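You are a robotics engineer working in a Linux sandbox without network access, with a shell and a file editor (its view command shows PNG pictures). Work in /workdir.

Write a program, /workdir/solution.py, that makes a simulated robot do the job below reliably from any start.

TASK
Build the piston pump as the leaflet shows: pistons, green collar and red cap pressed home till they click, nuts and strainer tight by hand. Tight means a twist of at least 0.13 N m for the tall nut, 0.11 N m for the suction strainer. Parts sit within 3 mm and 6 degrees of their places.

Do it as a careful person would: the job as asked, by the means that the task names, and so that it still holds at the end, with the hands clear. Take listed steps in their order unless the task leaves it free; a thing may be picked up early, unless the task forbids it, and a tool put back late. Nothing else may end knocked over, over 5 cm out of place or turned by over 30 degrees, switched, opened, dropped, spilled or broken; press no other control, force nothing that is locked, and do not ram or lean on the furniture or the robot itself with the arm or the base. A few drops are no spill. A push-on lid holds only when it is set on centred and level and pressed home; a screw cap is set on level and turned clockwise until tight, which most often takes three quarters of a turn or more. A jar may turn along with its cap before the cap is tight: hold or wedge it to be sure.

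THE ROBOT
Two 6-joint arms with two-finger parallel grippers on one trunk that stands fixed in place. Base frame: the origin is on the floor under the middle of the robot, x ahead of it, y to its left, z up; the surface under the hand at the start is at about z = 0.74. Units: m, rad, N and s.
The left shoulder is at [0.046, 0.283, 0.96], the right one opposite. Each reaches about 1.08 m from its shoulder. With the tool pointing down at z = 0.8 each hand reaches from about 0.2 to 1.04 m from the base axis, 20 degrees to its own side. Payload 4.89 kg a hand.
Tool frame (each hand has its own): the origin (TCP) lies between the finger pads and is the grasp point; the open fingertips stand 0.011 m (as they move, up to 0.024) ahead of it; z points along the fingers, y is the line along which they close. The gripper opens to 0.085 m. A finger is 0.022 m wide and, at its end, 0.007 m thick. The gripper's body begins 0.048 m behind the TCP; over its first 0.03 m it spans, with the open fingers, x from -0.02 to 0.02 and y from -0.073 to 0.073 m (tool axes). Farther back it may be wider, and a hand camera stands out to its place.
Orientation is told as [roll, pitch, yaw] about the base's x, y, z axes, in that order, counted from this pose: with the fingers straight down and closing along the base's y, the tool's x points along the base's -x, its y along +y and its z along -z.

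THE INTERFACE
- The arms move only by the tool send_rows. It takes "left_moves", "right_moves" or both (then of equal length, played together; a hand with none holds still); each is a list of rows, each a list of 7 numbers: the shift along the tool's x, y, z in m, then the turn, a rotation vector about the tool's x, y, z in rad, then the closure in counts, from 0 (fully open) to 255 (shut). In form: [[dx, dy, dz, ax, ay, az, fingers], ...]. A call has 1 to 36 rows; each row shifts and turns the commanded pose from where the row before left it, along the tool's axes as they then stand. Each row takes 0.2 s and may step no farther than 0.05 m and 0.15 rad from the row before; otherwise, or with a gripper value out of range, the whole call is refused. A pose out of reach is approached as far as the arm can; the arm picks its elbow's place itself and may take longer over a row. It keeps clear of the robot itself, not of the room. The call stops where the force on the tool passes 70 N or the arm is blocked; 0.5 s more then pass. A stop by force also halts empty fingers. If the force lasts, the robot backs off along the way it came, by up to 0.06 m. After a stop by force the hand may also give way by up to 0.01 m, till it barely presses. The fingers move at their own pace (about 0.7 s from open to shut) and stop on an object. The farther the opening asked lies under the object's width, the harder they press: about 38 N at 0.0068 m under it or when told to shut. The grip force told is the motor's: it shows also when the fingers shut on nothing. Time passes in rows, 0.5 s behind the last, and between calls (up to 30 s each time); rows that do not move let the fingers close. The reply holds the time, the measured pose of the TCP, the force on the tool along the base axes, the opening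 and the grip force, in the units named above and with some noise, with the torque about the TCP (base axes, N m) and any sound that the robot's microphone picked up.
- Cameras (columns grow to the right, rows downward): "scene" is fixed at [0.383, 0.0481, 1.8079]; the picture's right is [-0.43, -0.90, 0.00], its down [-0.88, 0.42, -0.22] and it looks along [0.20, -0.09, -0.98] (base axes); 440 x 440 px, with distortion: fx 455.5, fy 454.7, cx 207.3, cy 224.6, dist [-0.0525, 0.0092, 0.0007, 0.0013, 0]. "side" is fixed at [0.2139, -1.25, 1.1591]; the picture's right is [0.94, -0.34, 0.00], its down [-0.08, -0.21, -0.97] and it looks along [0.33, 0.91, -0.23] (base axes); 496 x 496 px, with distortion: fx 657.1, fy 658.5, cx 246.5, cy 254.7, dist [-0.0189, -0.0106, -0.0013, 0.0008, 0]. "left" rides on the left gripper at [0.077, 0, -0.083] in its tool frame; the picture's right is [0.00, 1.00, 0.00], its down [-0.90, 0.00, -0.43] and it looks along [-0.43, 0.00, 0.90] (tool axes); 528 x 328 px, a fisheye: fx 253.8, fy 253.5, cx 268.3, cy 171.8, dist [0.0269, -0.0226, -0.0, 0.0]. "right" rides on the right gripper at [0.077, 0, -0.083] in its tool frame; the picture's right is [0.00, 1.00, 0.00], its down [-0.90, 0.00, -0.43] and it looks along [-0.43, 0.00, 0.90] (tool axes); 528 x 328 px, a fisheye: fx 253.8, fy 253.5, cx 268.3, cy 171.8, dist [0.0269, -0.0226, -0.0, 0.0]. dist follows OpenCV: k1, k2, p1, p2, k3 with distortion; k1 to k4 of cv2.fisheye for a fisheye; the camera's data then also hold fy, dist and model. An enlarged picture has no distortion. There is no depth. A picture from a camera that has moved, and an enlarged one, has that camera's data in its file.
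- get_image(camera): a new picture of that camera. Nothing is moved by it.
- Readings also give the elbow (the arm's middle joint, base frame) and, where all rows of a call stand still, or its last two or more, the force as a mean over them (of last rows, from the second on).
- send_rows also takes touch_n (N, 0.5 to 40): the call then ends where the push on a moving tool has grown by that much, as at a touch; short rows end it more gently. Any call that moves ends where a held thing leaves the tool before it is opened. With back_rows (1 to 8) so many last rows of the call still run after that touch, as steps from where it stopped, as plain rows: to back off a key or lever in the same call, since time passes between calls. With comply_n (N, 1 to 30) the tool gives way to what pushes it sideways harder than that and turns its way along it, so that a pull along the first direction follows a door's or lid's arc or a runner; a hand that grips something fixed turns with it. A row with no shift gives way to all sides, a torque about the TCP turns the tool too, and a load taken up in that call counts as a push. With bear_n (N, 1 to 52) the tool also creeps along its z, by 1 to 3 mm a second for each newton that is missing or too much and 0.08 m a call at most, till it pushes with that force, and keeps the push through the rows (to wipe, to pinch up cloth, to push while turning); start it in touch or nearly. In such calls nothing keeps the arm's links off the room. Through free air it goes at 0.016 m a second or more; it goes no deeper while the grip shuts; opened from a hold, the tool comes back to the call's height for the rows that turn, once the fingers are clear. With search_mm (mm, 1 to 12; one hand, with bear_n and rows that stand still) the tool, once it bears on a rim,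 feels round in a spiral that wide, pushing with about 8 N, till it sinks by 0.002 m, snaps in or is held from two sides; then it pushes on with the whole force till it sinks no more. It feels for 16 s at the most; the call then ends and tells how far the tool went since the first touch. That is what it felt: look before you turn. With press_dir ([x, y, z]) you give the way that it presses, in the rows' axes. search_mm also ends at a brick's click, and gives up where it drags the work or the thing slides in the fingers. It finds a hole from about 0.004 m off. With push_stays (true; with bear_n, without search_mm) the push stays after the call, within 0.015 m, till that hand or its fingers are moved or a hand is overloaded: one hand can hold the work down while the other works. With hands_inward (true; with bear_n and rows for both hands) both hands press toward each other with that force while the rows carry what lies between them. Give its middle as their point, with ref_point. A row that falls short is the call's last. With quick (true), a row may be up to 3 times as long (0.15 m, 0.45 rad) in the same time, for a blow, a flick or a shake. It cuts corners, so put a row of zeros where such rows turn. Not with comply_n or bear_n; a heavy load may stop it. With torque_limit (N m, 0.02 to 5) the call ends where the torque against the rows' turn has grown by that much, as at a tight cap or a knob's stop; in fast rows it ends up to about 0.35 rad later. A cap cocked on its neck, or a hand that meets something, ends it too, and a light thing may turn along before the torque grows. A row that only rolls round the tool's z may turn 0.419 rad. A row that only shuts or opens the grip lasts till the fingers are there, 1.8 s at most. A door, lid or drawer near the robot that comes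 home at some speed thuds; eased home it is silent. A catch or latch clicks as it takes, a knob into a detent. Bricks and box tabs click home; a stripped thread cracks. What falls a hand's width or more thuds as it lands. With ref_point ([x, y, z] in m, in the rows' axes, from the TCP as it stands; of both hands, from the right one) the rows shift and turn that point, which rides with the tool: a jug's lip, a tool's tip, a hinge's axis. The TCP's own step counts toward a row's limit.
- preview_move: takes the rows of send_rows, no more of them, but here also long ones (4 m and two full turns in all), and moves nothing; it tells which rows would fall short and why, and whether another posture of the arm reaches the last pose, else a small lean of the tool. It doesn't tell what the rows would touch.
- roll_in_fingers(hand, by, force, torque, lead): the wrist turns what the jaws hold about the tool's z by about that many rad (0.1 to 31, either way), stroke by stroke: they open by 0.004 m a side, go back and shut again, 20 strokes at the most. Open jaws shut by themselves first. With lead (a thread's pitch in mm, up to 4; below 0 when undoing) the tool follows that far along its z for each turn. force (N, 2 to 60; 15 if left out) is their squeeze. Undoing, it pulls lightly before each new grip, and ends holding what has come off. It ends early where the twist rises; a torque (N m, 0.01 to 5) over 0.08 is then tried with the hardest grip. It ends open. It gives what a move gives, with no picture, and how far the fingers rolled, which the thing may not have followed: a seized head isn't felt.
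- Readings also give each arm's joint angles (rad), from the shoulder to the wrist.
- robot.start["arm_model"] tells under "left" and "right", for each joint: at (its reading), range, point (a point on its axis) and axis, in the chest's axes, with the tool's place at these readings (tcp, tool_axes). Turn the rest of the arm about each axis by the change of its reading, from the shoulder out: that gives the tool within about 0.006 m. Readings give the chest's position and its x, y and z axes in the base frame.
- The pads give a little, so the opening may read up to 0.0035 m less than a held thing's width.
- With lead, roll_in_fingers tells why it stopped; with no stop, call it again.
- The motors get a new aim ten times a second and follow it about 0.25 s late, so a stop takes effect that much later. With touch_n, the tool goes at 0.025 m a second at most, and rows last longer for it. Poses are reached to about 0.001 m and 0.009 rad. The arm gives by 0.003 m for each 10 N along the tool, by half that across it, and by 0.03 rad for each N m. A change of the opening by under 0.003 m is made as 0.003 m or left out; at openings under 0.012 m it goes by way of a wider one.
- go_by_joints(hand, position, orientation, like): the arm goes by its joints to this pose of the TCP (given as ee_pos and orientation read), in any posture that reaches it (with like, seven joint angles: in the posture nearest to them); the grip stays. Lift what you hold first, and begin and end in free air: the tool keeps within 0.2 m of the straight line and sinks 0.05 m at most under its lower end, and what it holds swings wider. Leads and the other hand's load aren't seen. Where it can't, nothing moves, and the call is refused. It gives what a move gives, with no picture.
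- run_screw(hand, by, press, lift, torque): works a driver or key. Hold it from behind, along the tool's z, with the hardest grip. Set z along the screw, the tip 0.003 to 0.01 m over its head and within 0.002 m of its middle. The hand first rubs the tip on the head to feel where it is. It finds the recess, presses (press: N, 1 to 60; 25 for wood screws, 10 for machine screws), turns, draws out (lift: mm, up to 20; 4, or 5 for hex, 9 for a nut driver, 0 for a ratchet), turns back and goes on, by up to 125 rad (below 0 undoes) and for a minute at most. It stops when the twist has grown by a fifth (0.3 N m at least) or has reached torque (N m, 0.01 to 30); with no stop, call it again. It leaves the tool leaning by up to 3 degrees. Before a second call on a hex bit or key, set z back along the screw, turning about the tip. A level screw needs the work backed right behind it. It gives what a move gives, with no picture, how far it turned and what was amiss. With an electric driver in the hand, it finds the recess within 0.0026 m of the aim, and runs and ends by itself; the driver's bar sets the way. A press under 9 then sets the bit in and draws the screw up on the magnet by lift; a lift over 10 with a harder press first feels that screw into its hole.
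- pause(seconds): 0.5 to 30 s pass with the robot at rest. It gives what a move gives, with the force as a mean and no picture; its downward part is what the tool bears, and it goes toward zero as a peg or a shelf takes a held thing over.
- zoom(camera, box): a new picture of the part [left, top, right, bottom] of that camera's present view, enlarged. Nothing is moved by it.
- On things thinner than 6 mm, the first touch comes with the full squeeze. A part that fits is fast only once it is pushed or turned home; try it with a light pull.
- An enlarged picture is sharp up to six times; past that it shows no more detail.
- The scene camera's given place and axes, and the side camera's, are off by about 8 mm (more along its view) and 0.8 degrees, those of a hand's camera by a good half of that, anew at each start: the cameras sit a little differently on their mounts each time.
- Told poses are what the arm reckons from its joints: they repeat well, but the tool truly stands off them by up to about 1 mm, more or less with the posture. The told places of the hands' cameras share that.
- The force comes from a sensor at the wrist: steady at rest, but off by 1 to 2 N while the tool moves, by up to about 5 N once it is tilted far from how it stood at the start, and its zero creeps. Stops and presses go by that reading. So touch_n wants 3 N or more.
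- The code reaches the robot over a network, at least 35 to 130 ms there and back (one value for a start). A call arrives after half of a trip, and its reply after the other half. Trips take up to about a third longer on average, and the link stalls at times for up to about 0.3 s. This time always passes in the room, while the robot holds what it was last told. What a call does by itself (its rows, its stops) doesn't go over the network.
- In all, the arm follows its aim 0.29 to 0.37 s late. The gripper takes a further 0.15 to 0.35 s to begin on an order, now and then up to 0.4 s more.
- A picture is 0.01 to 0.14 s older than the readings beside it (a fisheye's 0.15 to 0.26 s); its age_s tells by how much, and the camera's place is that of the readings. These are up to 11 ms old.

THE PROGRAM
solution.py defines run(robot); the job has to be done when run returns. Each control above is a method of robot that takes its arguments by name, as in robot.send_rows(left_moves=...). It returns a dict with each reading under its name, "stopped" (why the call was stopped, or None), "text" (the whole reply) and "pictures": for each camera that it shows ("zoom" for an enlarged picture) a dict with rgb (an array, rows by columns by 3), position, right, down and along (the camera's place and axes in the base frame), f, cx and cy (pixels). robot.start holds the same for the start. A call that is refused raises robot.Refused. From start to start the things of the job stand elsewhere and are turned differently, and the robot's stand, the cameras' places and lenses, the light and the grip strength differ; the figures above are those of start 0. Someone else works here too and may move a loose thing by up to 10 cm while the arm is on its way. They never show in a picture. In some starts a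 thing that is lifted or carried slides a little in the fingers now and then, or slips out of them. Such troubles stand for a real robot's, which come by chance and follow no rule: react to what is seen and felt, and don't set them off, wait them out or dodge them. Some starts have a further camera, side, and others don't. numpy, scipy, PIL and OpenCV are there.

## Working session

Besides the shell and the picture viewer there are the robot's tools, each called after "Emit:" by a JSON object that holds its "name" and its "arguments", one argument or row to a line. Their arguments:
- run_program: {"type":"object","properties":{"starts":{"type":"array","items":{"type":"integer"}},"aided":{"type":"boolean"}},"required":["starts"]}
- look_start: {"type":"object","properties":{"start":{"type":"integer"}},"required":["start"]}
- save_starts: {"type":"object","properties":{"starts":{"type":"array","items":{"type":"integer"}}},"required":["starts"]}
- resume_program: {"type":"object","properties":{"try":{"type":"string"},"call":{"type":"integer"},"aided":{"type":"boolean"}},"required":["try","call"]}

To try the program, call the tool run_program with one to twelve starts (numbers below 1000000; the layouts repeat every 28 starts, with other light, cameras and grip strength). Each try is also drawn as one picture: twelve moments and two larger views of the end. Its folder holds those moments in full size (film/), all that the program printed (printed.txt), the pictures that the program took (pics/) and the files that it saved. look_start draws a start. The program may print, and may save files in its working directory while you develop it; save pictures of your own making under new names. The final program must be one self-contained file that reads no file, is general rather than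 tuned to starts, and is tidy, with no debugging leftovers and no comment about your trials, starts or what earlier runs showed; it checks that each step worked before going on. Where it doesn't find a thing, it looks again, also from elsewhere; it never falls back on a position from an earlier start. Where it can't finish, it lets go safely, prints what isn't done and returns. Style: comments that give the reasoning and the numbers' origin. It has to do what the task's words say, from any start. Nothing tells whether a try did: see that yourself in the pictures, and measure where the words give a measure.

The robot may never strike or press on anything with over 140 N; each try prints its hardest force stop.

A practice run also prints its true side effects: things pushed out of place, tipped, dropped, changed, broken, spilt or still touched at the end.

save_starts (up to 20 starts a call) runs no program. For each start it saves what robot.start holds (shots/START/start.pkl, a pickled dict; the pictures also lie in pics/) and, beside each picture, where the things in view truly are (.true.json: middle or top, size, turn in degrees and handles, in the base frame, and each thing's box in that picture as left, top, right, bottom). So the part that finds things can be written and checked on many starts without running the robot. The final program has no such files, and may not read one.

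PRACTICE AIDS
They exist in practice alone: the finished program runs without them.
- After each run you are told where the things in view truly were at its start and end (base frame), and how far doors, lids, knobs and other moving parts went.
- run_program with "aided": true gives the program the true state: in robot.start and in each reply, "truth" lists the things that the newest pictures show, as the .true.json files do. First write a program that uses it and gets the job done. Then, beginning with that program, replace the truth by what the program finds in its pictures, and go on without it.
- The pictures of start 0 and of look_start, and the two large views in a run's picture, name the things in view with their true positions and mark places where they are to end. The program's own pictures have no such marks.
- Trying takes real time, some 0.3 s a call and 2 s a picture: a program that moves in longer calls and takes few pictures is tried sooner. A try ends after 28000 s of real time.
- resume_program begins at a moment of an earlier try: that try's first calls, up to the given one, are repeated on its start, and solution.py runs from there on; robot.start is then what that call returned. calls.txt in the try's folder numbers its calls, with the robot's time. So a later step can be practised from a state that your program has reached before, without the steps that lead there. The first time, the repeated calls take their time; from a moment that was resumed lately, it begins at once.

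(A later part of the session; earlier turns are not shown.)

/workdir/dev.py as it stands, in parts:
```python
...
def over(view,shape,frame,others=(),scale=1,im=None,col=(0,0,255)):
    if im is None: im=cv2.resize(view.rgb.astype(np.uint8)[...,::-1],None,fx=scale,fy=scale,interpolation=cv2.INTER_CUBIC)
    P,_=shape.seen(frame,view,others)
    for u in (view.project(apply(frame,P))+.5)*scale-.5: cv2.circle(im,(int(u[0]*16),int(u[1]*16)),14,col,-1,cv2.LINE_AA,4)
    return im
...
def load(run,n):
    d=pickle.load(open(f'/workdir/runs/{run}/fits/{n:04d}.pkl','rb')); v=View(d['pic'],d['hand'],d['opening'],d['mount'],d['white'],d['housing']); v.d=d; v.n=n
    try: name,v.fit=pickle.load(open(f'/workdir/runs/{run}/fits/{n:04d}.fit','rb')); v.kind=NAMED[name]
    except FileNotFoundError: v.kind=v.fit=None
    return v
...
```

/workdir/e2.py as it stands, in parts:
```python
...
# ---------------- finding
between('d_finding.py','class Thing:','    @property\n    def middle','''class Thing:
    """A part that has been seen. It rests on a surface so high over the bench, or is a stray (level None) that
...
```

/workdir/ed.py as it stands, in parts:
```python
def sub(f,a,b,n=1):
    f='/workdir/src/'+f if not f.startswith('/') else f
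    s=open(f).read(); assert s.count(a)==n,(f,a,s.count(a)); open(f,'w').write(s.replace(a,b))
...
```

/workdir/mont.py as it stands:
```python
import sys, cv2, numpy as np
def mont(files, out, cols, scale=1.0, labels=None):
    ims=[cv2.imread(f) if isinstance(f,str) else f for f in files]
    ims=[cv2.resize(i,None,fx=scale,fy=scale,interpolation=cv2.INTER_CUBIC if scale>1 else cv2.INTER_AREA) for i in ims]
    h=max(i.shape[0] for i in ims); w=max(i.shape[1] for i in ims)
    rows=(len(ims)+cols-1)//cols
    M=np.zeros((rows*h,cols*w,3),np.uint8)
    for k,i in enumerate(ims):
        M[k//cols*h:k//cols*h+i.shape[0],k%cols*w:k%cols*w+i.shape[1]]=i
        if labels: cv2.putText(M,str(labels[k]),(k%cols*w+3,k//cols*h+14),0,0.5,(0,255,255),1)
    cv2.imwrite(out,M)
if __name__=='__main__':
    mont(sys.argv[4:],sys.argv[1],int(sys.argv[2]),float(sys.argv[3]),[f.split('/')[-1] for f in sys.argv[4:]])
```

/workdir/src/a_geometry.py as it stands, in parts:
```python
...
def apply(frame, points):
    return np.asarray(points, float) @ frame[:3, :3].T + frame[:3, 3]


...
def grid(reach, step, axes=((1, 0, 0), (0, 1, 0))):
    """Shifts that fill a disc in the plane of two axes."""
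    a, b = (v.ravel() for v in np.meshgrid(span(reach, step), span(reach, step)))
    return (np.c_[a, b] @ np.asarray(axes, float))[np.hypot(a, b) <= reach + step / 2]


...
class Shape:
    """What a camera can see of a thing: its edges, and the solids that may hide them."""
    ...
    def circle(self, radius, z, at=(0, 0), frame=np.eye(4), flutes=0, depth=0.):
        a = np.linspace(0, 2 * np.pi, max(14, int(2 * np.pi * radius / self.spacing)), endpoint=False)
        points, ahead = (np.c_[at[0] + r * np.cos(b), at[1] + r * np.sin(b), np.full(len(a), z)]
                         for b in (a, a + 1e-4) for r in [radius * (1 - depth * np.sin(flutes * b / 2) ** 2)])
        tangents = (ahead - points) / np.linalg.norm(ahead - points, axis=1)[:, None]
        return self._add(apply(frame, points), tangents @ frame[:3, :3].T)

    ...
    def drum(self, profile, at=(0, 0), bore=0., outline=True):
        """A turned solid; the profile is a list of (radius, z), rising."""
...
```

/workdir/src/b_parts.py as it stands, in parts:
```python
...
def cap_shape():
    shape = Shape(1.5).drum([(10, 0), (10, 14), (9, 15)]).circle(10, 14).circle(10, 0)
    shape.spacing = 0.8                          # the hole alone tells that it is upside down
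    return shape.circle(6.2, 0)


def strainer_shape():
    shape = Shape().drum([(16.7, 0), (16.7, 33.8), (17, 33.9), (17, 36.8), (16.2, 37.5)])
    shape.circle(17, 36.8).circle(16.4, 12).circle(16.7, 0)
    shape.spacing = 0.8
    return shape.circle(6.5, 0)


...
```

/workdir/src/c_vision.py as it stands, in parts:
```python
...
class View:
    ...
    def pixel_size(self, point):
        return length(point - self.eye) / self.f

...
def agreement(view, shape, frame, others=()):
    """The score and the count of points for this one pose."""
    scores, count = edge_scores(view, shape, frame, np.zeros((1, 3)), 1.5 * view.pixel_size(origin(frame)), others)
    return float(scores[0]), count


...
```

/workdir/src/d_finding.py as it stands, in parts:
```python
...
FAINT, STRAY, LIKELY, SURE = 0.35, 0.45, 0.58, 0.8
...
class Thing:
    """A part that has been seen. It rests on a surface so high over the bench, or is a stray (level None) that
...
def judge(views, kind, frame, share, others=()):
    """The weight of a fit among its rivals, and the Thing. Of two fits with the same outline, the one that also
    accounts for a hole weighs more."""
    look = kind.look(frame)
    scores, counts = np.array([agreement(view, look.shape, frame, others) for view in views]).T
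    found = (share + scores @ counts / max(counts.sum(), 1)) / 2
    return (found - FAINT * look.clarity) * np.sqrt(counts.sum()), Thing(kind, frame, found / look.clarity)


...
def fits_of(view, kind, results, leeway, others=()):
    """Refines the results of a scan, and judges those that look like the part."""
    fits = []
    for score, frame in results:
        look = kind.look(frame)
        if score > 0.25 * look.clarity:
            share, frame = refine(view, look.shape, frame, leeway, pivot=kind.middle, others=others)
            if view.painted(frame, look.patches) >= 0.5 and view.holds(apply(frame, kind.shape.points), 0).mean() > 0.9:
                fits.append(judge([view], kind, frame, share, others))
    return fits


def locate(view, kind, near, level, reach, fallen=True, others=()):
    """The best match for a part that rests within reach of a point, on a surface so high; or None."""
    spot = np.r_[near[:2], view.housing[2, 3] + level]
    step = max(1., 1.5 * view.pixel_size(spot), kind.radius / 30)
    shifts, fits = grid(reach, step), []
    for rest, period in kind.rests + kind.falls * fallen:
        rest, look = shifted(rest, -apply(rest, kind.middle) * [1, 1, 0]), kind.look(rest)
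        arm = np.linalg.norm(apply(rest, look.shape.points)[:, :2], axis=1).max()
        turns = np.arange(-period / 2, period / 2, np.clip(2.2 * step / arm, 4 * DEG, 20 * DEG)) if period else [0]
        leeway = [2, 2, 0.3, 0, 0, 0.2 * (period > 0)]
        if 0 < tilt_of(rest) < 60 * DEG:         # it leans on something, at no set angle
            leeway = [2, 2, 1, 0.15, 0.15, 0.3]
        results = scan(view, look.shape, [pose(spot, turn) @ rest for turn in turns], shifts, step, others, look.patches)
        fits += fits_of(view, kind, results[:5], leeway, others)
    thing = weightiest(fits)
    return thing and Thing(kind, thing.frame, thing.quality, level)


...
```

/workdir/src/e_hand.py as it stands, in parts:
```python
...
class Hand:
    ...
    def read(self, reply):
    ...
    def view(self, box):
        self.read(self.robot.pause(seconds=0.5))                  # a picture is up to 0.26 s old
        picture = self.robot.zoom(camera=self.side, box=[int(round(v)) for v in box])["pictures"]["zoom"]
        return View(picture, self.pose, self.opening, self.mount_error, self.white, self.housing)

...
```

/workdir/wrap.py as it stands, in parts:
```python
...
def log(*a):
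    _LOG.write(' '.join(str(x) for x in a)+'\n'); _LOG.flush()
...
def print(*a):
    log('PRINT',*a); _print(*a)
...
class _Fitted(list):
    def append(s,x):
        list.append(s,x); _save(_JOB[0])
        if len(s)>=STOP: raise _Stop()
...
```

View /workdir/v/a.png

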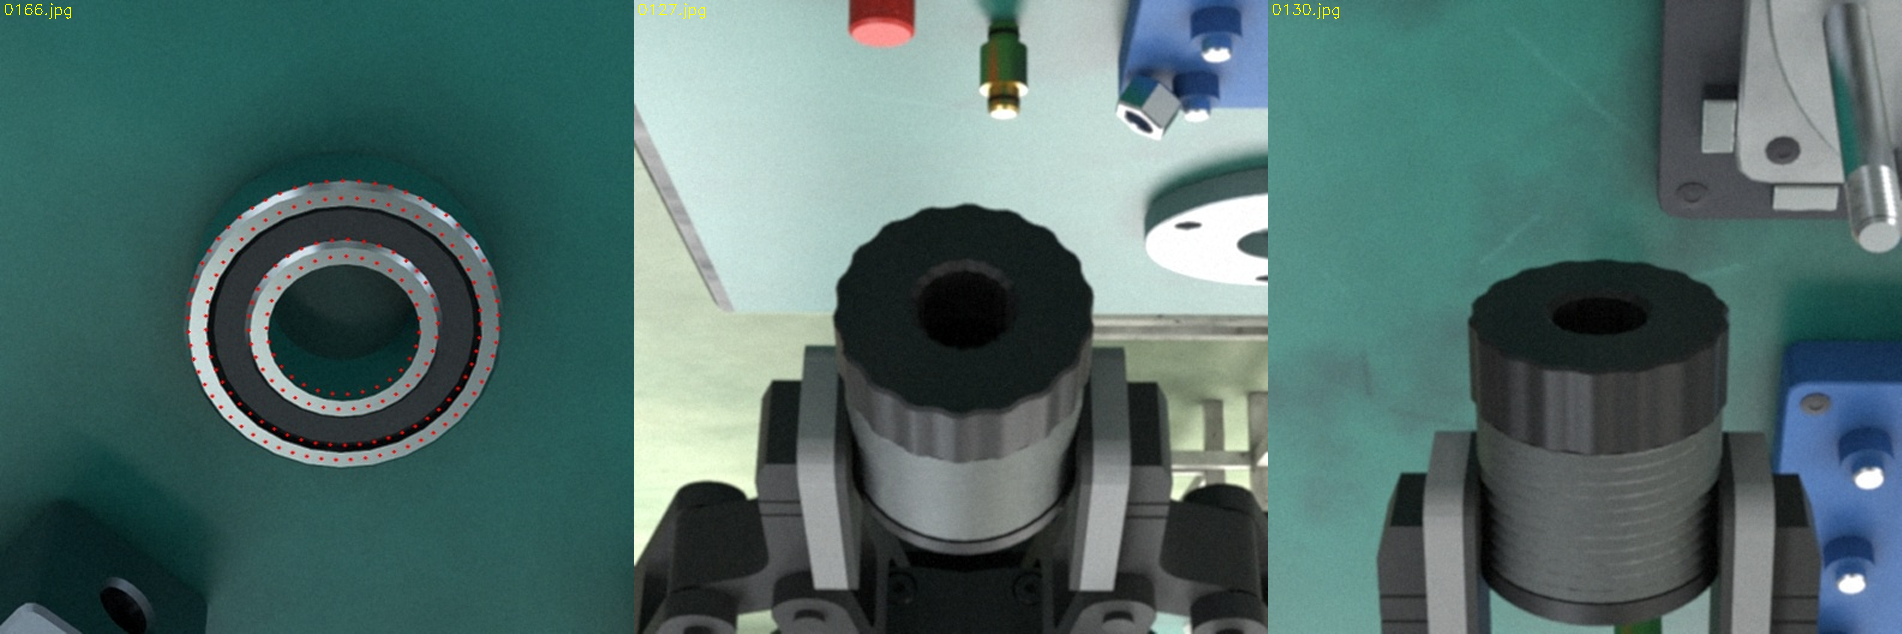

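```bash
cd /workdir && grep -H "fit@.*strainer" runs/*/log.txt | cut -c1-150; cat > t24.py <<'E'
exec(open("/workdir/dev.py").read())
import sys,re
ims=[]
for run,n in [('027_start32',116),('022_start22',int(re.findall(r'fit@(\d+) suction',open('runs/022_start22/log.txt').read())[0])),('024_start39',int(re.findall(r'fit@(\d+) suction',open('runs/024_start39/log.txt').read())[0]))]:
    v=load(run,n); m=apply(v.fit,v.kind.middle); t=locate(v,v.kind,m,0,10,fallen=False); print(run,n,t.quality)
    a=over(v,v.kind.shape,t.frame,scale=1.2); b=cv2.resize(np.clip(v.rgb*1.8,0,255).astype(np.uint8)[...,::-1],a.shape[1::-1]); ims.append(np.vstack([a,b]))
cv2.imwrite('v/a.png',np.hstack(ims))
E
python3 t24.py
```

```text
runs/018_start3/log.txt:   fit@500 suction strainer scan 0.78 q 0.66 in housing [ -88.7 -210.4    0.    -0.4    0.    -0. ] in hand [   0.6    0.1 -11
runs/018_start3/log.txt:   fit@504 suction strainer scan 0.76 q 0.69 in housing [ -88.9 -210.7    0.    -0.4    0.    -0. ] in hand [ -0.7  -0.2 -67.2
runs/018_start3/log.txt:   fit@509 suction strainer scan 0.72 q 0.63 in housing [ 47.5   0.1 103.   -0.1   0.1   0.2] in hand [ -0.4  -0.  -45.    0. 
runs/018_start3/log.txt:   fit@523 suction strainer scan 0.57 q 0.32 in housing [47.   1.  88.1  0.   0.   0. ] in hand [ 72.9   1.  -79.9   0.3   0.2
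runs/020_start3/log.txt:   fit@584 suction strainer scan 0.76 q 0.66 in housing [ -89.9 -210.5    0.    -0.5    0.    -0. ] in hand [   0.1    0.1 -11
runs/020_start3/log.txt:   fit@588 suction strainer scan 0.77 q 0.67 in housing [ -90.1 -210.5    0.    -0.5    0.    -0. ] in hand [ -0.6  -0.  -67.4
runs/020_start3/log.txt:   fit@593 suction strainer scan 0.73 q 0.64 in housing [ 46.3   0.3 104.3 167.2  -0.1   0.1] in hand [ -0.2  -0.1 -44.8   0. 
runs/020_start3/log.txt:   fit@633 suction strainer scan 0.58 q 0.33 in housing [47.5  1.  92.  -0.   0.  -0.1] in hand [ 73.4   1.2 -75.9   0.6   0. 
runs/022_start22/log.txt:   fit@705 suction strainer scan 0.82 q 0.75 in housing [-185.8 -103.2    0.     0.3    0.    -0. ] in hand [   2.    -4.7 -1
runs/022_start22/log.txt:   fit@716 suction strainer scan 0.73 q 0.65 in housing [ 46.6  -0.8 103.4 162.4  -0.4  -0.3] in hand [ -0.   -0.  -45.2  30.
runs/023_start29/log.txt:   fit@107 suction strainer scan 0.80 q 0.74 in housing [-153.7  -70.3    0.    -0.1    0.    -0. ] in hand [   1.    -0.2 -1
runs/023_start33/log.txt:   fit@76 suction strainer scan 0.79 q 0.67 in housing [-149.5  -30.9    0.     0.     0.    -0. ] in hand [   3.4   -3.1 -11
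runs/024_start39/log.txt:   fit@593 suction strainer scan 0.73 q 0.66 in housing [-111.6 -120.4   -0.     0.1    0.    -0. ] in hand [  -0.4    0.7 -1
runs/024_start39/log.txt:   fit@593 suction strainer scan 0.26 q 0.22 in housing [-101.9 -136.4   16.7    0.    90.   -92.5] in hand [  4.9 -17.2 -99.
runs/024_start39/log.txt:   fit@637 suction strainer scan 0.72 q 0.64 in housing [153.7   4.9   0.    0.1   0.   -0. ] in hand [  -1.2    0.5 -116.8  
runs/024_start39/log.txt:   fit@637 suction strainer scan 0.25 q 0.21 in housing [166.7  21.1  16.7   0.   90.  103.9] in hand [  15.6   12.8 -100.1  
runs/024_start39/log.txt:   fit@680 suction strainer scan 0.69 q 0.38 in housing [153.9   4.1  -0.    0.1   0.   -0. ] in hand [  -0.6   -0.4 -117.   
runs/024_start39/log.txt:   fit@680 suction strainer scan 0.27 q 0.22 in housing [167.9  20.1  16.7   0.   90.  105.4] in hand [  17.    11.5 -100.3  
runs/024_start39/log.txt:   fit@683 suction strainer scan 0.65 q 0.60 in housing [154.7   4.2  -0.    0.1   0.   -0. ] in hand [  35.4    0.3 -160.8  
runs/024_start39/log.txt:   fit@683 suction strainer scan 0.22 q 0.14 in housing [177.8   5.3  16.7   0.   90.  175.4] in hand [  53.2    1.5 -138.5  
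runs/024_start39/log.txt:   fit@724 suction strainer scan 0.71 q 0.64 in housing [154.3   4.2   0.    0.1   0.   -0. ] in hand [  -0.4    0.3 -117.   
runs/024_start39/log.txt:   fit@724 suction strainer scan 0.25 q 0.21 in housing [167.7  20.   16.7   0.   90.  105. ] in hand [  16.7   12.  -100.2  
runs/024_start39/log.txt:   fit@766 suction strainer scan 0.70 q 0.40 in housing [152.7   4.9  -0.    0.1   0.   -0. ] in hand [  -1.8    1.6 -117.4  
runs/024_start39/log.txt:   fit@766 suction strainer scan 0.24 q 0.19 in housing [166.7  21.2  16.7   0.   90.  104.3] in hand [  15.9   13.8 -100.7  
runs/024_start39/log.txt:   fit@769 suction strainer scan 0.65 q 0.63 in housing [153.5   5.    0.    0.1   0.   -0. ] in hand [  34.1    0.9 -161.4  
runs/024_start39/log.txt:   fit@769 suction strainer scan 0.23 q 0.15 in housing [177.8   6.4  16.7   0.   90.  175.9] in hand [  53.1    2.2 -138.9  
runs/024_start39/log.txt:   fit@807 suction strainer scan 0.70 q 0.65 in housing [154.5   4.4   0.    0.1   0.   -0. ] in hand [  -0.3    0.1 -116.7  
runs/024_start39/log.txt:   fit@807 suction strainer scan 0.27 q 0.22 in housing [167.5  20.5  16.7   0.   90.  103.6] in hand [  16.4   12.4 -100.   
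runs/027_start32/log.txt:   fit@116 suction strainer scan 0.75 q 0.67 in housing [-168.9 -111.6    0.    -0.2    0.    -0. ] in hand [   0.1   -0.2 -1
runs/027_start32/log.txt:   fit@116 suction strainer scan 0.25 q 0.21 in housing [-169.9  -93.8   16.7    0.    90.    57.5] in hand [   3.8   17.2 -1
027_start32 116 0.5794701013117205
022_start22 705 0.7142479164494995
024_start39 593 0.594159389866723
```

View /workdir/v/a.png

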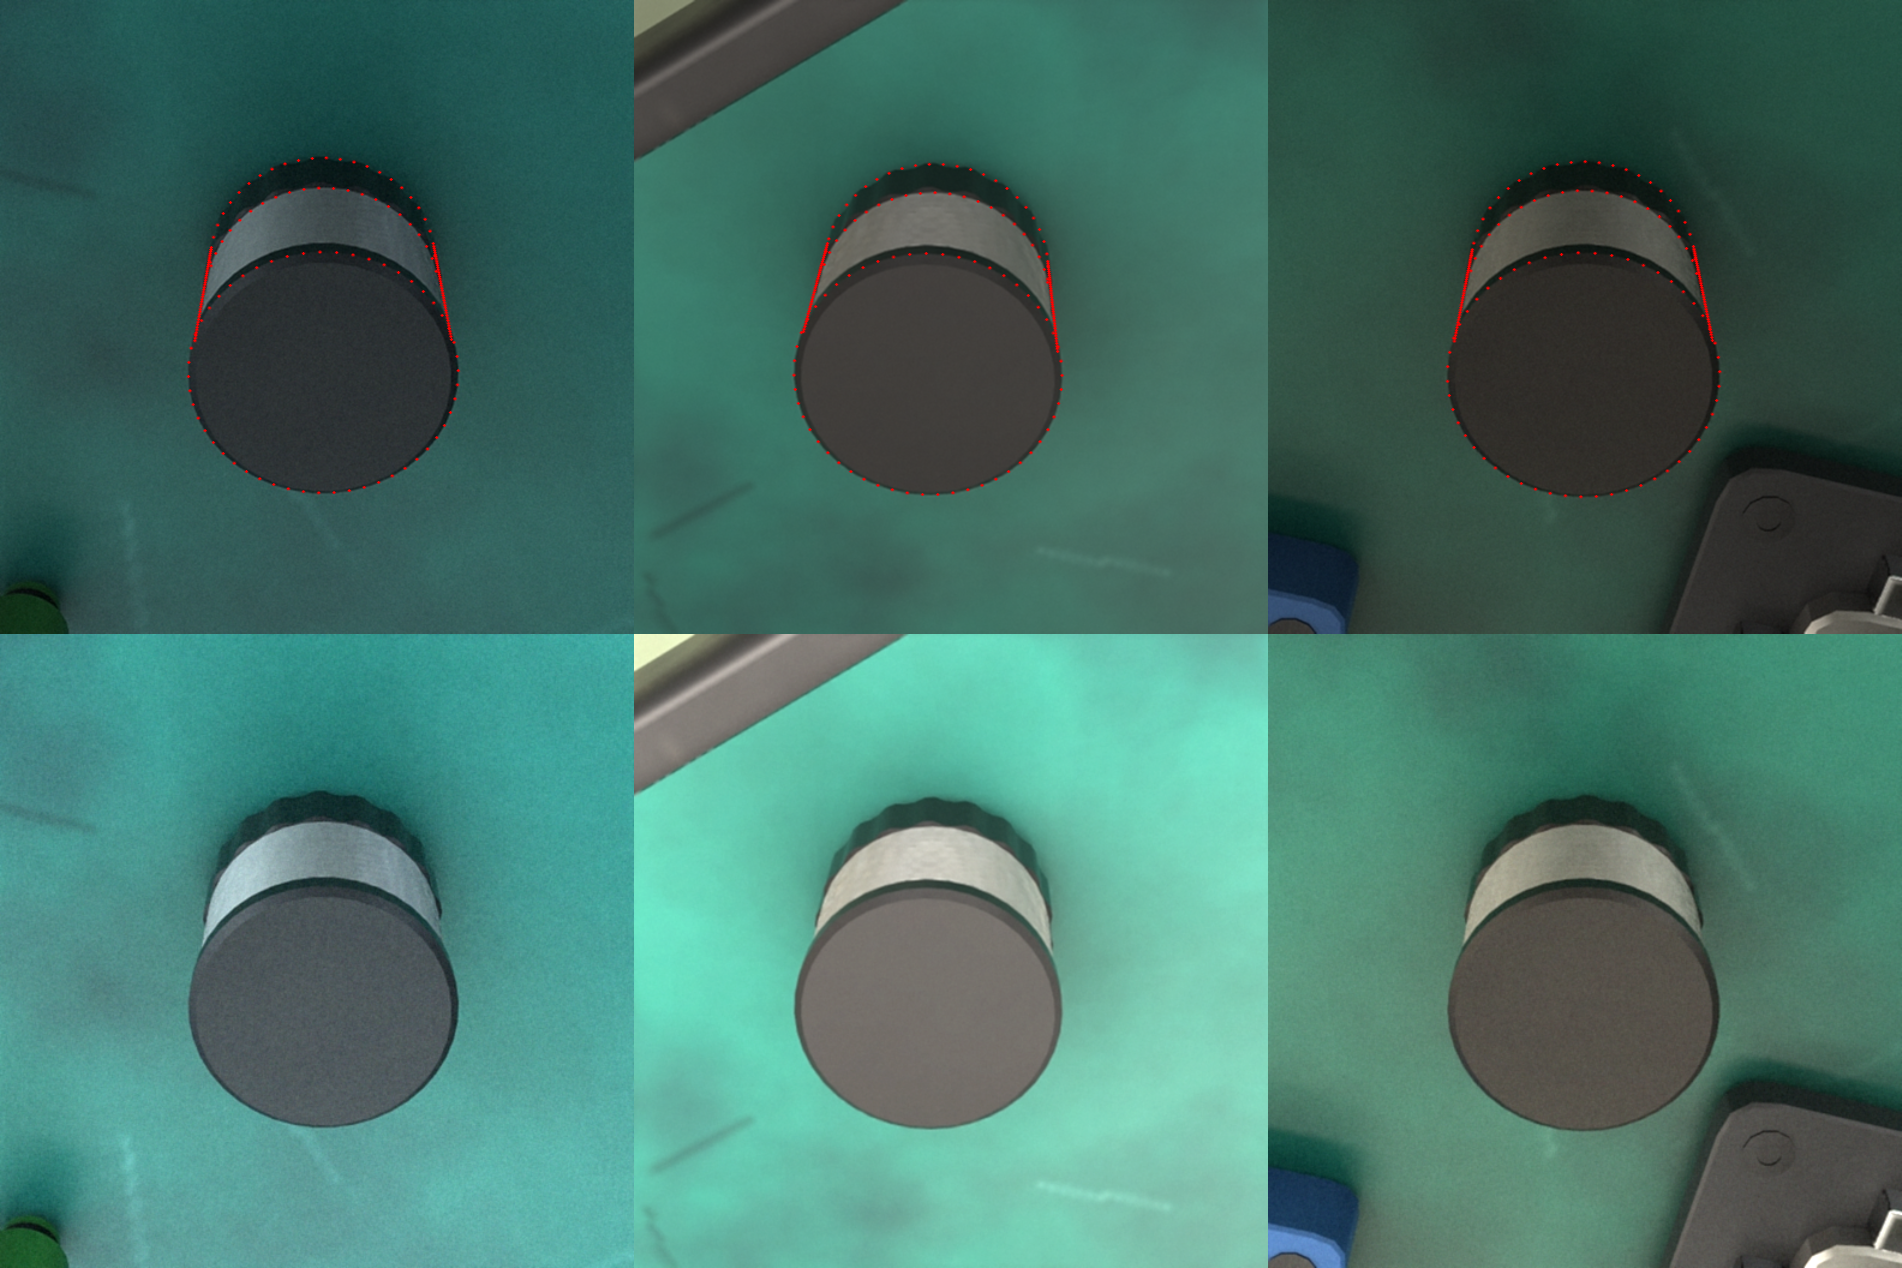

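```bash
cd /workdir && cat ed.py && cat > e3.py <<'E'
from ed import *
sub('b_parts','''    shape = Shape().drum([(16.7, 0), (16.7, 33.8), (17, 33.9), (17, 36.8), (16.2, 37.5)])
    shape.circle(17, 36.8).circle(16.4, 12).circle(16.7, 0)
    shape.spacing = 0.8
    return shape.circle(6.5, 0)
''','''    """A fluted foot with the hole, the mesh, and the lid."""
    shape = Shape(0.8).circle(6.5, 0)
    shape.spacing = 2.
    shape.drum([(16.7, 0), (16.7, 12), (16.3, 12.1), (16.3, 33.8), (17, 33.9), (17, 36.8), (16.2, 37.5)])
    return shape.circle(17, 36.8).circle(17, 33.9).circle(16.3, 12).circle(16.7, 0)
''')
sub('b_parts','''    shape = Shape(1.5).drum([(10, 0), (10, 14), (9, 15)]).circle(10, 14).circle(10, 0)
    shape.spacing = 0.8                          # the hole alone tells that it is upside down
    return shape.circle(6.2, 0)
''','''    shape = Shape(0.8).circle(6.2, 0)            # the hole alone tells that it is upside down
    shape.spacing = 1.5
    return shape.drum([(10, 0), (10, 14), (9, 15)]).circle(10, 14).circle(10, 0)
''')
sub('d_finding','''    step = max(1., 1.5 * view.pixel_size(spot), kind.radius / 30)
    shifts, fits = grid(reach, step), []
    for rest, period in kind.rests + kind.falls * fallen:
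''','''    fits = []
    for rest, period in kind.rests + kind.falls * fallen:
        # A round part needs no turns, but fine steps: a coarse one may land on the next of its rings.
        step = max(1.5 * view.pixel_size(spot), max(1., kind.radius / 30) if period else 0.4)
''')
sub('d_finding','''for turn in turns], shifts, step, others, look.patches)
        fits += fits_of(view, kind, results[:5]''','''for turn in turns], grid(reach, step), step, others, look.patches)
        fits += fits_of(view, kind, results[:5]''')
sub('d_finding','''    """The weight of a fit among its rivals, and the Thing. Of two fits with the same outline, the one that also
    accounts for a hole weighs more."""
    look = kind.look(frame)
    scores, counts = np.array([agreement(view, look.shape, frame, others) for view in views]).T
    found = (share + scores @ counts / max(counts.sum(), 1)) / 2
    return (found - FAINT * look.clarity) * np.sqrt(counts.sum()), Thing(kind, frame, found / look.clarity)
''','''    """The weight of a fit among its rivals, and the Thing. All attitudes are weighed by the part's fullest
    model; of two with the same outline, the one that also accounts for a hole weighs more."""
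    def shown(shape):
        scores, counts = np.array([agreement(view, shape, frame, others) for view in views]).T
        return scores @ counts / max(counts.sum(), 1), counts.sum()
    look, (score, count) = kind.look(frame), shown(kind.side.shape)
    quality = (share + shown(look.shape)[0]) / 2 / look.clarity
    return (score - FAINT * kind.side.clarity) * np.sqrt(count), Thing(kind, frame, quality)
''')
E
python3 e3.py && OMP_NUM_THREADS=1 python3 t23.py 022_start22 024_start39 026_start49 026_start32 027_start32 2>&1 | cut -c1-170 | head -70
```

```text
def sub(f,a,b,n=1):
    f='/workdir/src/'+f if not f.startswith('/') else f
    s=open(f).read(); assert s.count(a)==n,(f,a,s.count(a)); open(f,'w').write(s.replace(a,b))
def between(f,a,b,new):
    f='/workdir/src/'+f if not f.startswith('/') else f
    s=open(f).read(); i=s.index(a); j=s.index(b,i+1); open(f,'w').write(s[:i]+new+s[j:])Traceback (most recent call last):
  File "/workdir/e3.py", line 2, in <module>
    sub('b_parts','''    shape = Shape().drum([(16.7, 0), (16.7, 33.8), (17, 33.9), (17, 36.8), (16.2, 37.5)])
    ~~~^^^^^^^^^^^^^^^^^^^^^^^^^^^^^^^^^^^^^^^^^^^^^^^^^^^^^^^^^^^^^^^^^^^^^^^^^^^^^^^^^^^^^^^^^^^^^^^^^^^^^^^
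        shape.circle(17, 36.8).circle(16.4, 12).circle(16.7, 0)
        ^^^^^^^^^^^^^^^^^^^^^^^^^^^^^^^^^^^^^^^^^^^^^^^^^^^^^^^
    ...<6 lines>...
        return shape.circle(17, 36.8).circle(17, 33.9).circle(16.3, 12).circle(16.7, 0)
        ^^^^^^^^^^^^^^^^^^^^^^^^^^^^^^^^^^^^^^^^^^^^^^^^^^^^^^^^^^^^^^^^^^^^^^^^^^^^^^^
    ''')
    ^^^^
  File "/workdir/ed.py", line 3, in sub
    s=open(f).read(); assert s.count(a)==n,(f,a,s.count(a)); open(f,'w').write(s.replace(a,b))
      ~~~~^^^
FileNotFoundError: [Errno 2] No such file or directory: '/workdir/src/b_parts'
```

```bash
cd /workdir && cat > ed.py <<'E'
def _p(f): return f if f.startswith('/') else '/workdir/src/'+f+('' if f.endswith('.py') else '.py')
def sub(f,a,b,n=1):
    f=_p(f); s=open(f).read(); assert s.count(a)==n,(f,a,s.count(a)); open(f,'w').write(s.replace(a,b))
def between(f,a,b,new):
    f=_p(f); s=open(f).read(); i=s.index(a); j=s.index(b,i+1); open(f,'w').write(s[:i]+new+s[j:])
E
python3 e3.py && OMP_NUM_THREADS=1 python3 t23.py 022_start22 024_start39 026_start49 026_start32 027_start32 2>&1 | cut -c1-170 | head -70
```

```text
91
!! ('022_start22', 112) pump element q0.74 w6.5 tilt 0 d0.0 dtilt 0 rival w5.1 q0.74 tilt 180 4.0s
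!! ('022_start22', 136) pump element q0.75 w7.1 tilt 0 d0.0 dtilt -0 rival w5.0 q0.83 tilt 180 4.1s
!! ('022_start22', 390) collector ring q0.64 w7.9 tilt 0 d0.0 dtilt 0 0.8s
   ('022_start22', 680) red cap q0.92 w4.9 tilt 0 d0.0 dtilt 0 rival w2.4 q0.57 tilt 180 0.6s
   ('022_start22', 705) suction strainer q0.78 w6.4 tilt 0 d0.0 dtilt 0 rival w1.7 q0.44 tilt 180 1.0s
   ('024_start39', 569) red cap q0.89 w4.4 tilt 0 d0.0 dtilt 0 rival w2.0 q0.56 tilt 180 0.7s
   ('024_start39', 593) suction strainer q0.75 w5.2 tilt 0 d0.0 dtilt 0 rival w0.3 q0.37 tilt 180 0.9s
   ('024_start39', 637) suction strainer q0.71 w4.9 tilt 0 d0.0 dtilt 0 rival w0.2 q0.37 tilt 180 0.9s
!! ('024_start39', 680) suction strainer q0.73 w4.9 tilt 0 d1.0 dtilt 0 rival w0.1 q0.33 tilt 180 0.9s
!! ('024_start39', 683) suction strainer q0.64 w3.6 tilt 0 d0.0 dtilt 0 rival w-0.7 q0.29 tilt 180 0.9s
!! ('024_start39', 724) suction strainer q0.67 w4.5 tilt 0 d0.0 dtilt 0 rival w0.0 q0.36 tilt 180 1.0s
   ('024_start39', 766) suction strainer q0.71 w4.6 tilt 0 d1.0 dtilt 0 rival w0.1 q0.37 tilt 180 1.0s
!! ('024_start39', 769) suction strainer q0.65 w3.6 tilt 0 d0.0 dtilt 0 rival w-0.8 q0.29 tilt 180 0.9s
   ('024_start39', 807) suction strainer q0.71 w4.7 tilt 0 d0.0 dtilt 0 rival w0.0 q0.36 tilt 180 1.0s
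!! ('026_start49', 193) pump element q0.81 w7.3 tilt 0 d0.0 dtilt 0 rival w5.3 q0.85 tilt 180 4.2s
   ('026_start49', 721) red cap q0.91 w4.9 tilt 0 d0.0 dtilt 0 rival w2.4 q0.57 tilt 180 0.5s
   ('026_start32', 499) red cap q0.89 w4.4 tilt 0 d0.0 dtilt 0 rival w1.9 q0.55 tilt 180 0.5s
   ('027_start32', 92) red cap q0.89 w4.3 tilt 0 d0.1 dtilt 0 rival w1.9 q0.55 tilt 180 0.5s
   ('027_start32', 116) suction strainer q0.75 w5.5 tilt 0 d0.0 dtilt 0 rival w0.5 q0.40 tilt 180 0.9s
!! ('027_start32', 166) main bearing q0.94 w7.4 tilt 0 d1.1 dtilt 0 0.2s
   ('022_start22', 88) pump element q0.83 w8.3 tilt 0 d0.0 dtilt -0 rival w5.0 q0.81 tilt 180 4.2s
!! ('022_start22', 112) pump element q0.74 w6.5 tilt 0 d0.0 dtilt 0 rival w5.1 q0.74 tilt 180 4.0s
!! ('022_start22', 136) pump element q0.75 w7.1 tilt 0 d0.0 dtilt -0 rival w5.0 q0.83 tilt 180 4.1s
   ('024_start39', 87) pump element q0.82 w6.9 tilt 0 d0.0 dtilt 0 rival w4.1 q0.75 tilt 180 3.9s
   ('024_start39', 112) pump element q0.82 w7.5 tilt 0 d0.0 dtilt 0 rival w4.5 q0.77 tilt 180 4.4s
   ('024_start39', 137) pump element q0.74 w6.1 tilt 0 d0.0 dtilt -0 rival w4.1 q0.71 tilt 180 4.0s
   ('024_start39', 152) pump element q0.70 w5.4 tilt 0 d0.0 dtilt -0 rival w3.5 q0.66 tilt 180 4.0s
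   ('026_start49', 151) pump element q0.82 w7.7 tilt 0 d0.0 dtilt 0 rival w4.4 q0.75 tilt 180 4.2s
```

```bash
cd /workdir && grep -h "fit@.*collector" runs/02[2-7]*/log.txt | cut -c1-120; cat > t24.py <<'E'
exec(open("/workdir/dev.py").read())
import sys,re
ims=[]
for run,n in [('022_start22',390)]:
    v=load(run,n); m=apply(v.fit,v.kind.middle); t=locate(v,v.kind,m,0,10,fallen=False); print(run,n,t.quality)
    a=over(v,v.kind.shape,t.frame,scale=1.7); b=cv2.resize(np.clip(v.rgb,0,255).astype(np.uint8)[...,::-1],a.shape[1::-1]); ims.append(np.hstack([a,b]))
cv2.imwrite('v/a.png',np.hstack(ims))
E
python3 t24.py
```

```text
   fit@390 collector ring scan 0.82 q 0.64 in housing [  62.2 -467.     0.   -11.4    0.    -0. ] in hand [  -0.5   -0.8
   fit@465 collector ring scan 0.88 q 0.89 in housing [  66.1 -381.3   -0.   -19.8    0.    -0. ] in hand [  -0.7   -0.8
   fit@384 collector ring scan 0.84 q 0.88 in housing [  32.4 -450.1   -0.1  -35.6    0.    -0. ] in hand [  -0.2    0.1
   fit@622 collector ring scan 0.83 q 0.90 in housing [-111.6 -430.    -0.     3.3   -0.    -0. ] in hand [  -0.5    0.8
022_start22 390 0.6432096050388512
```

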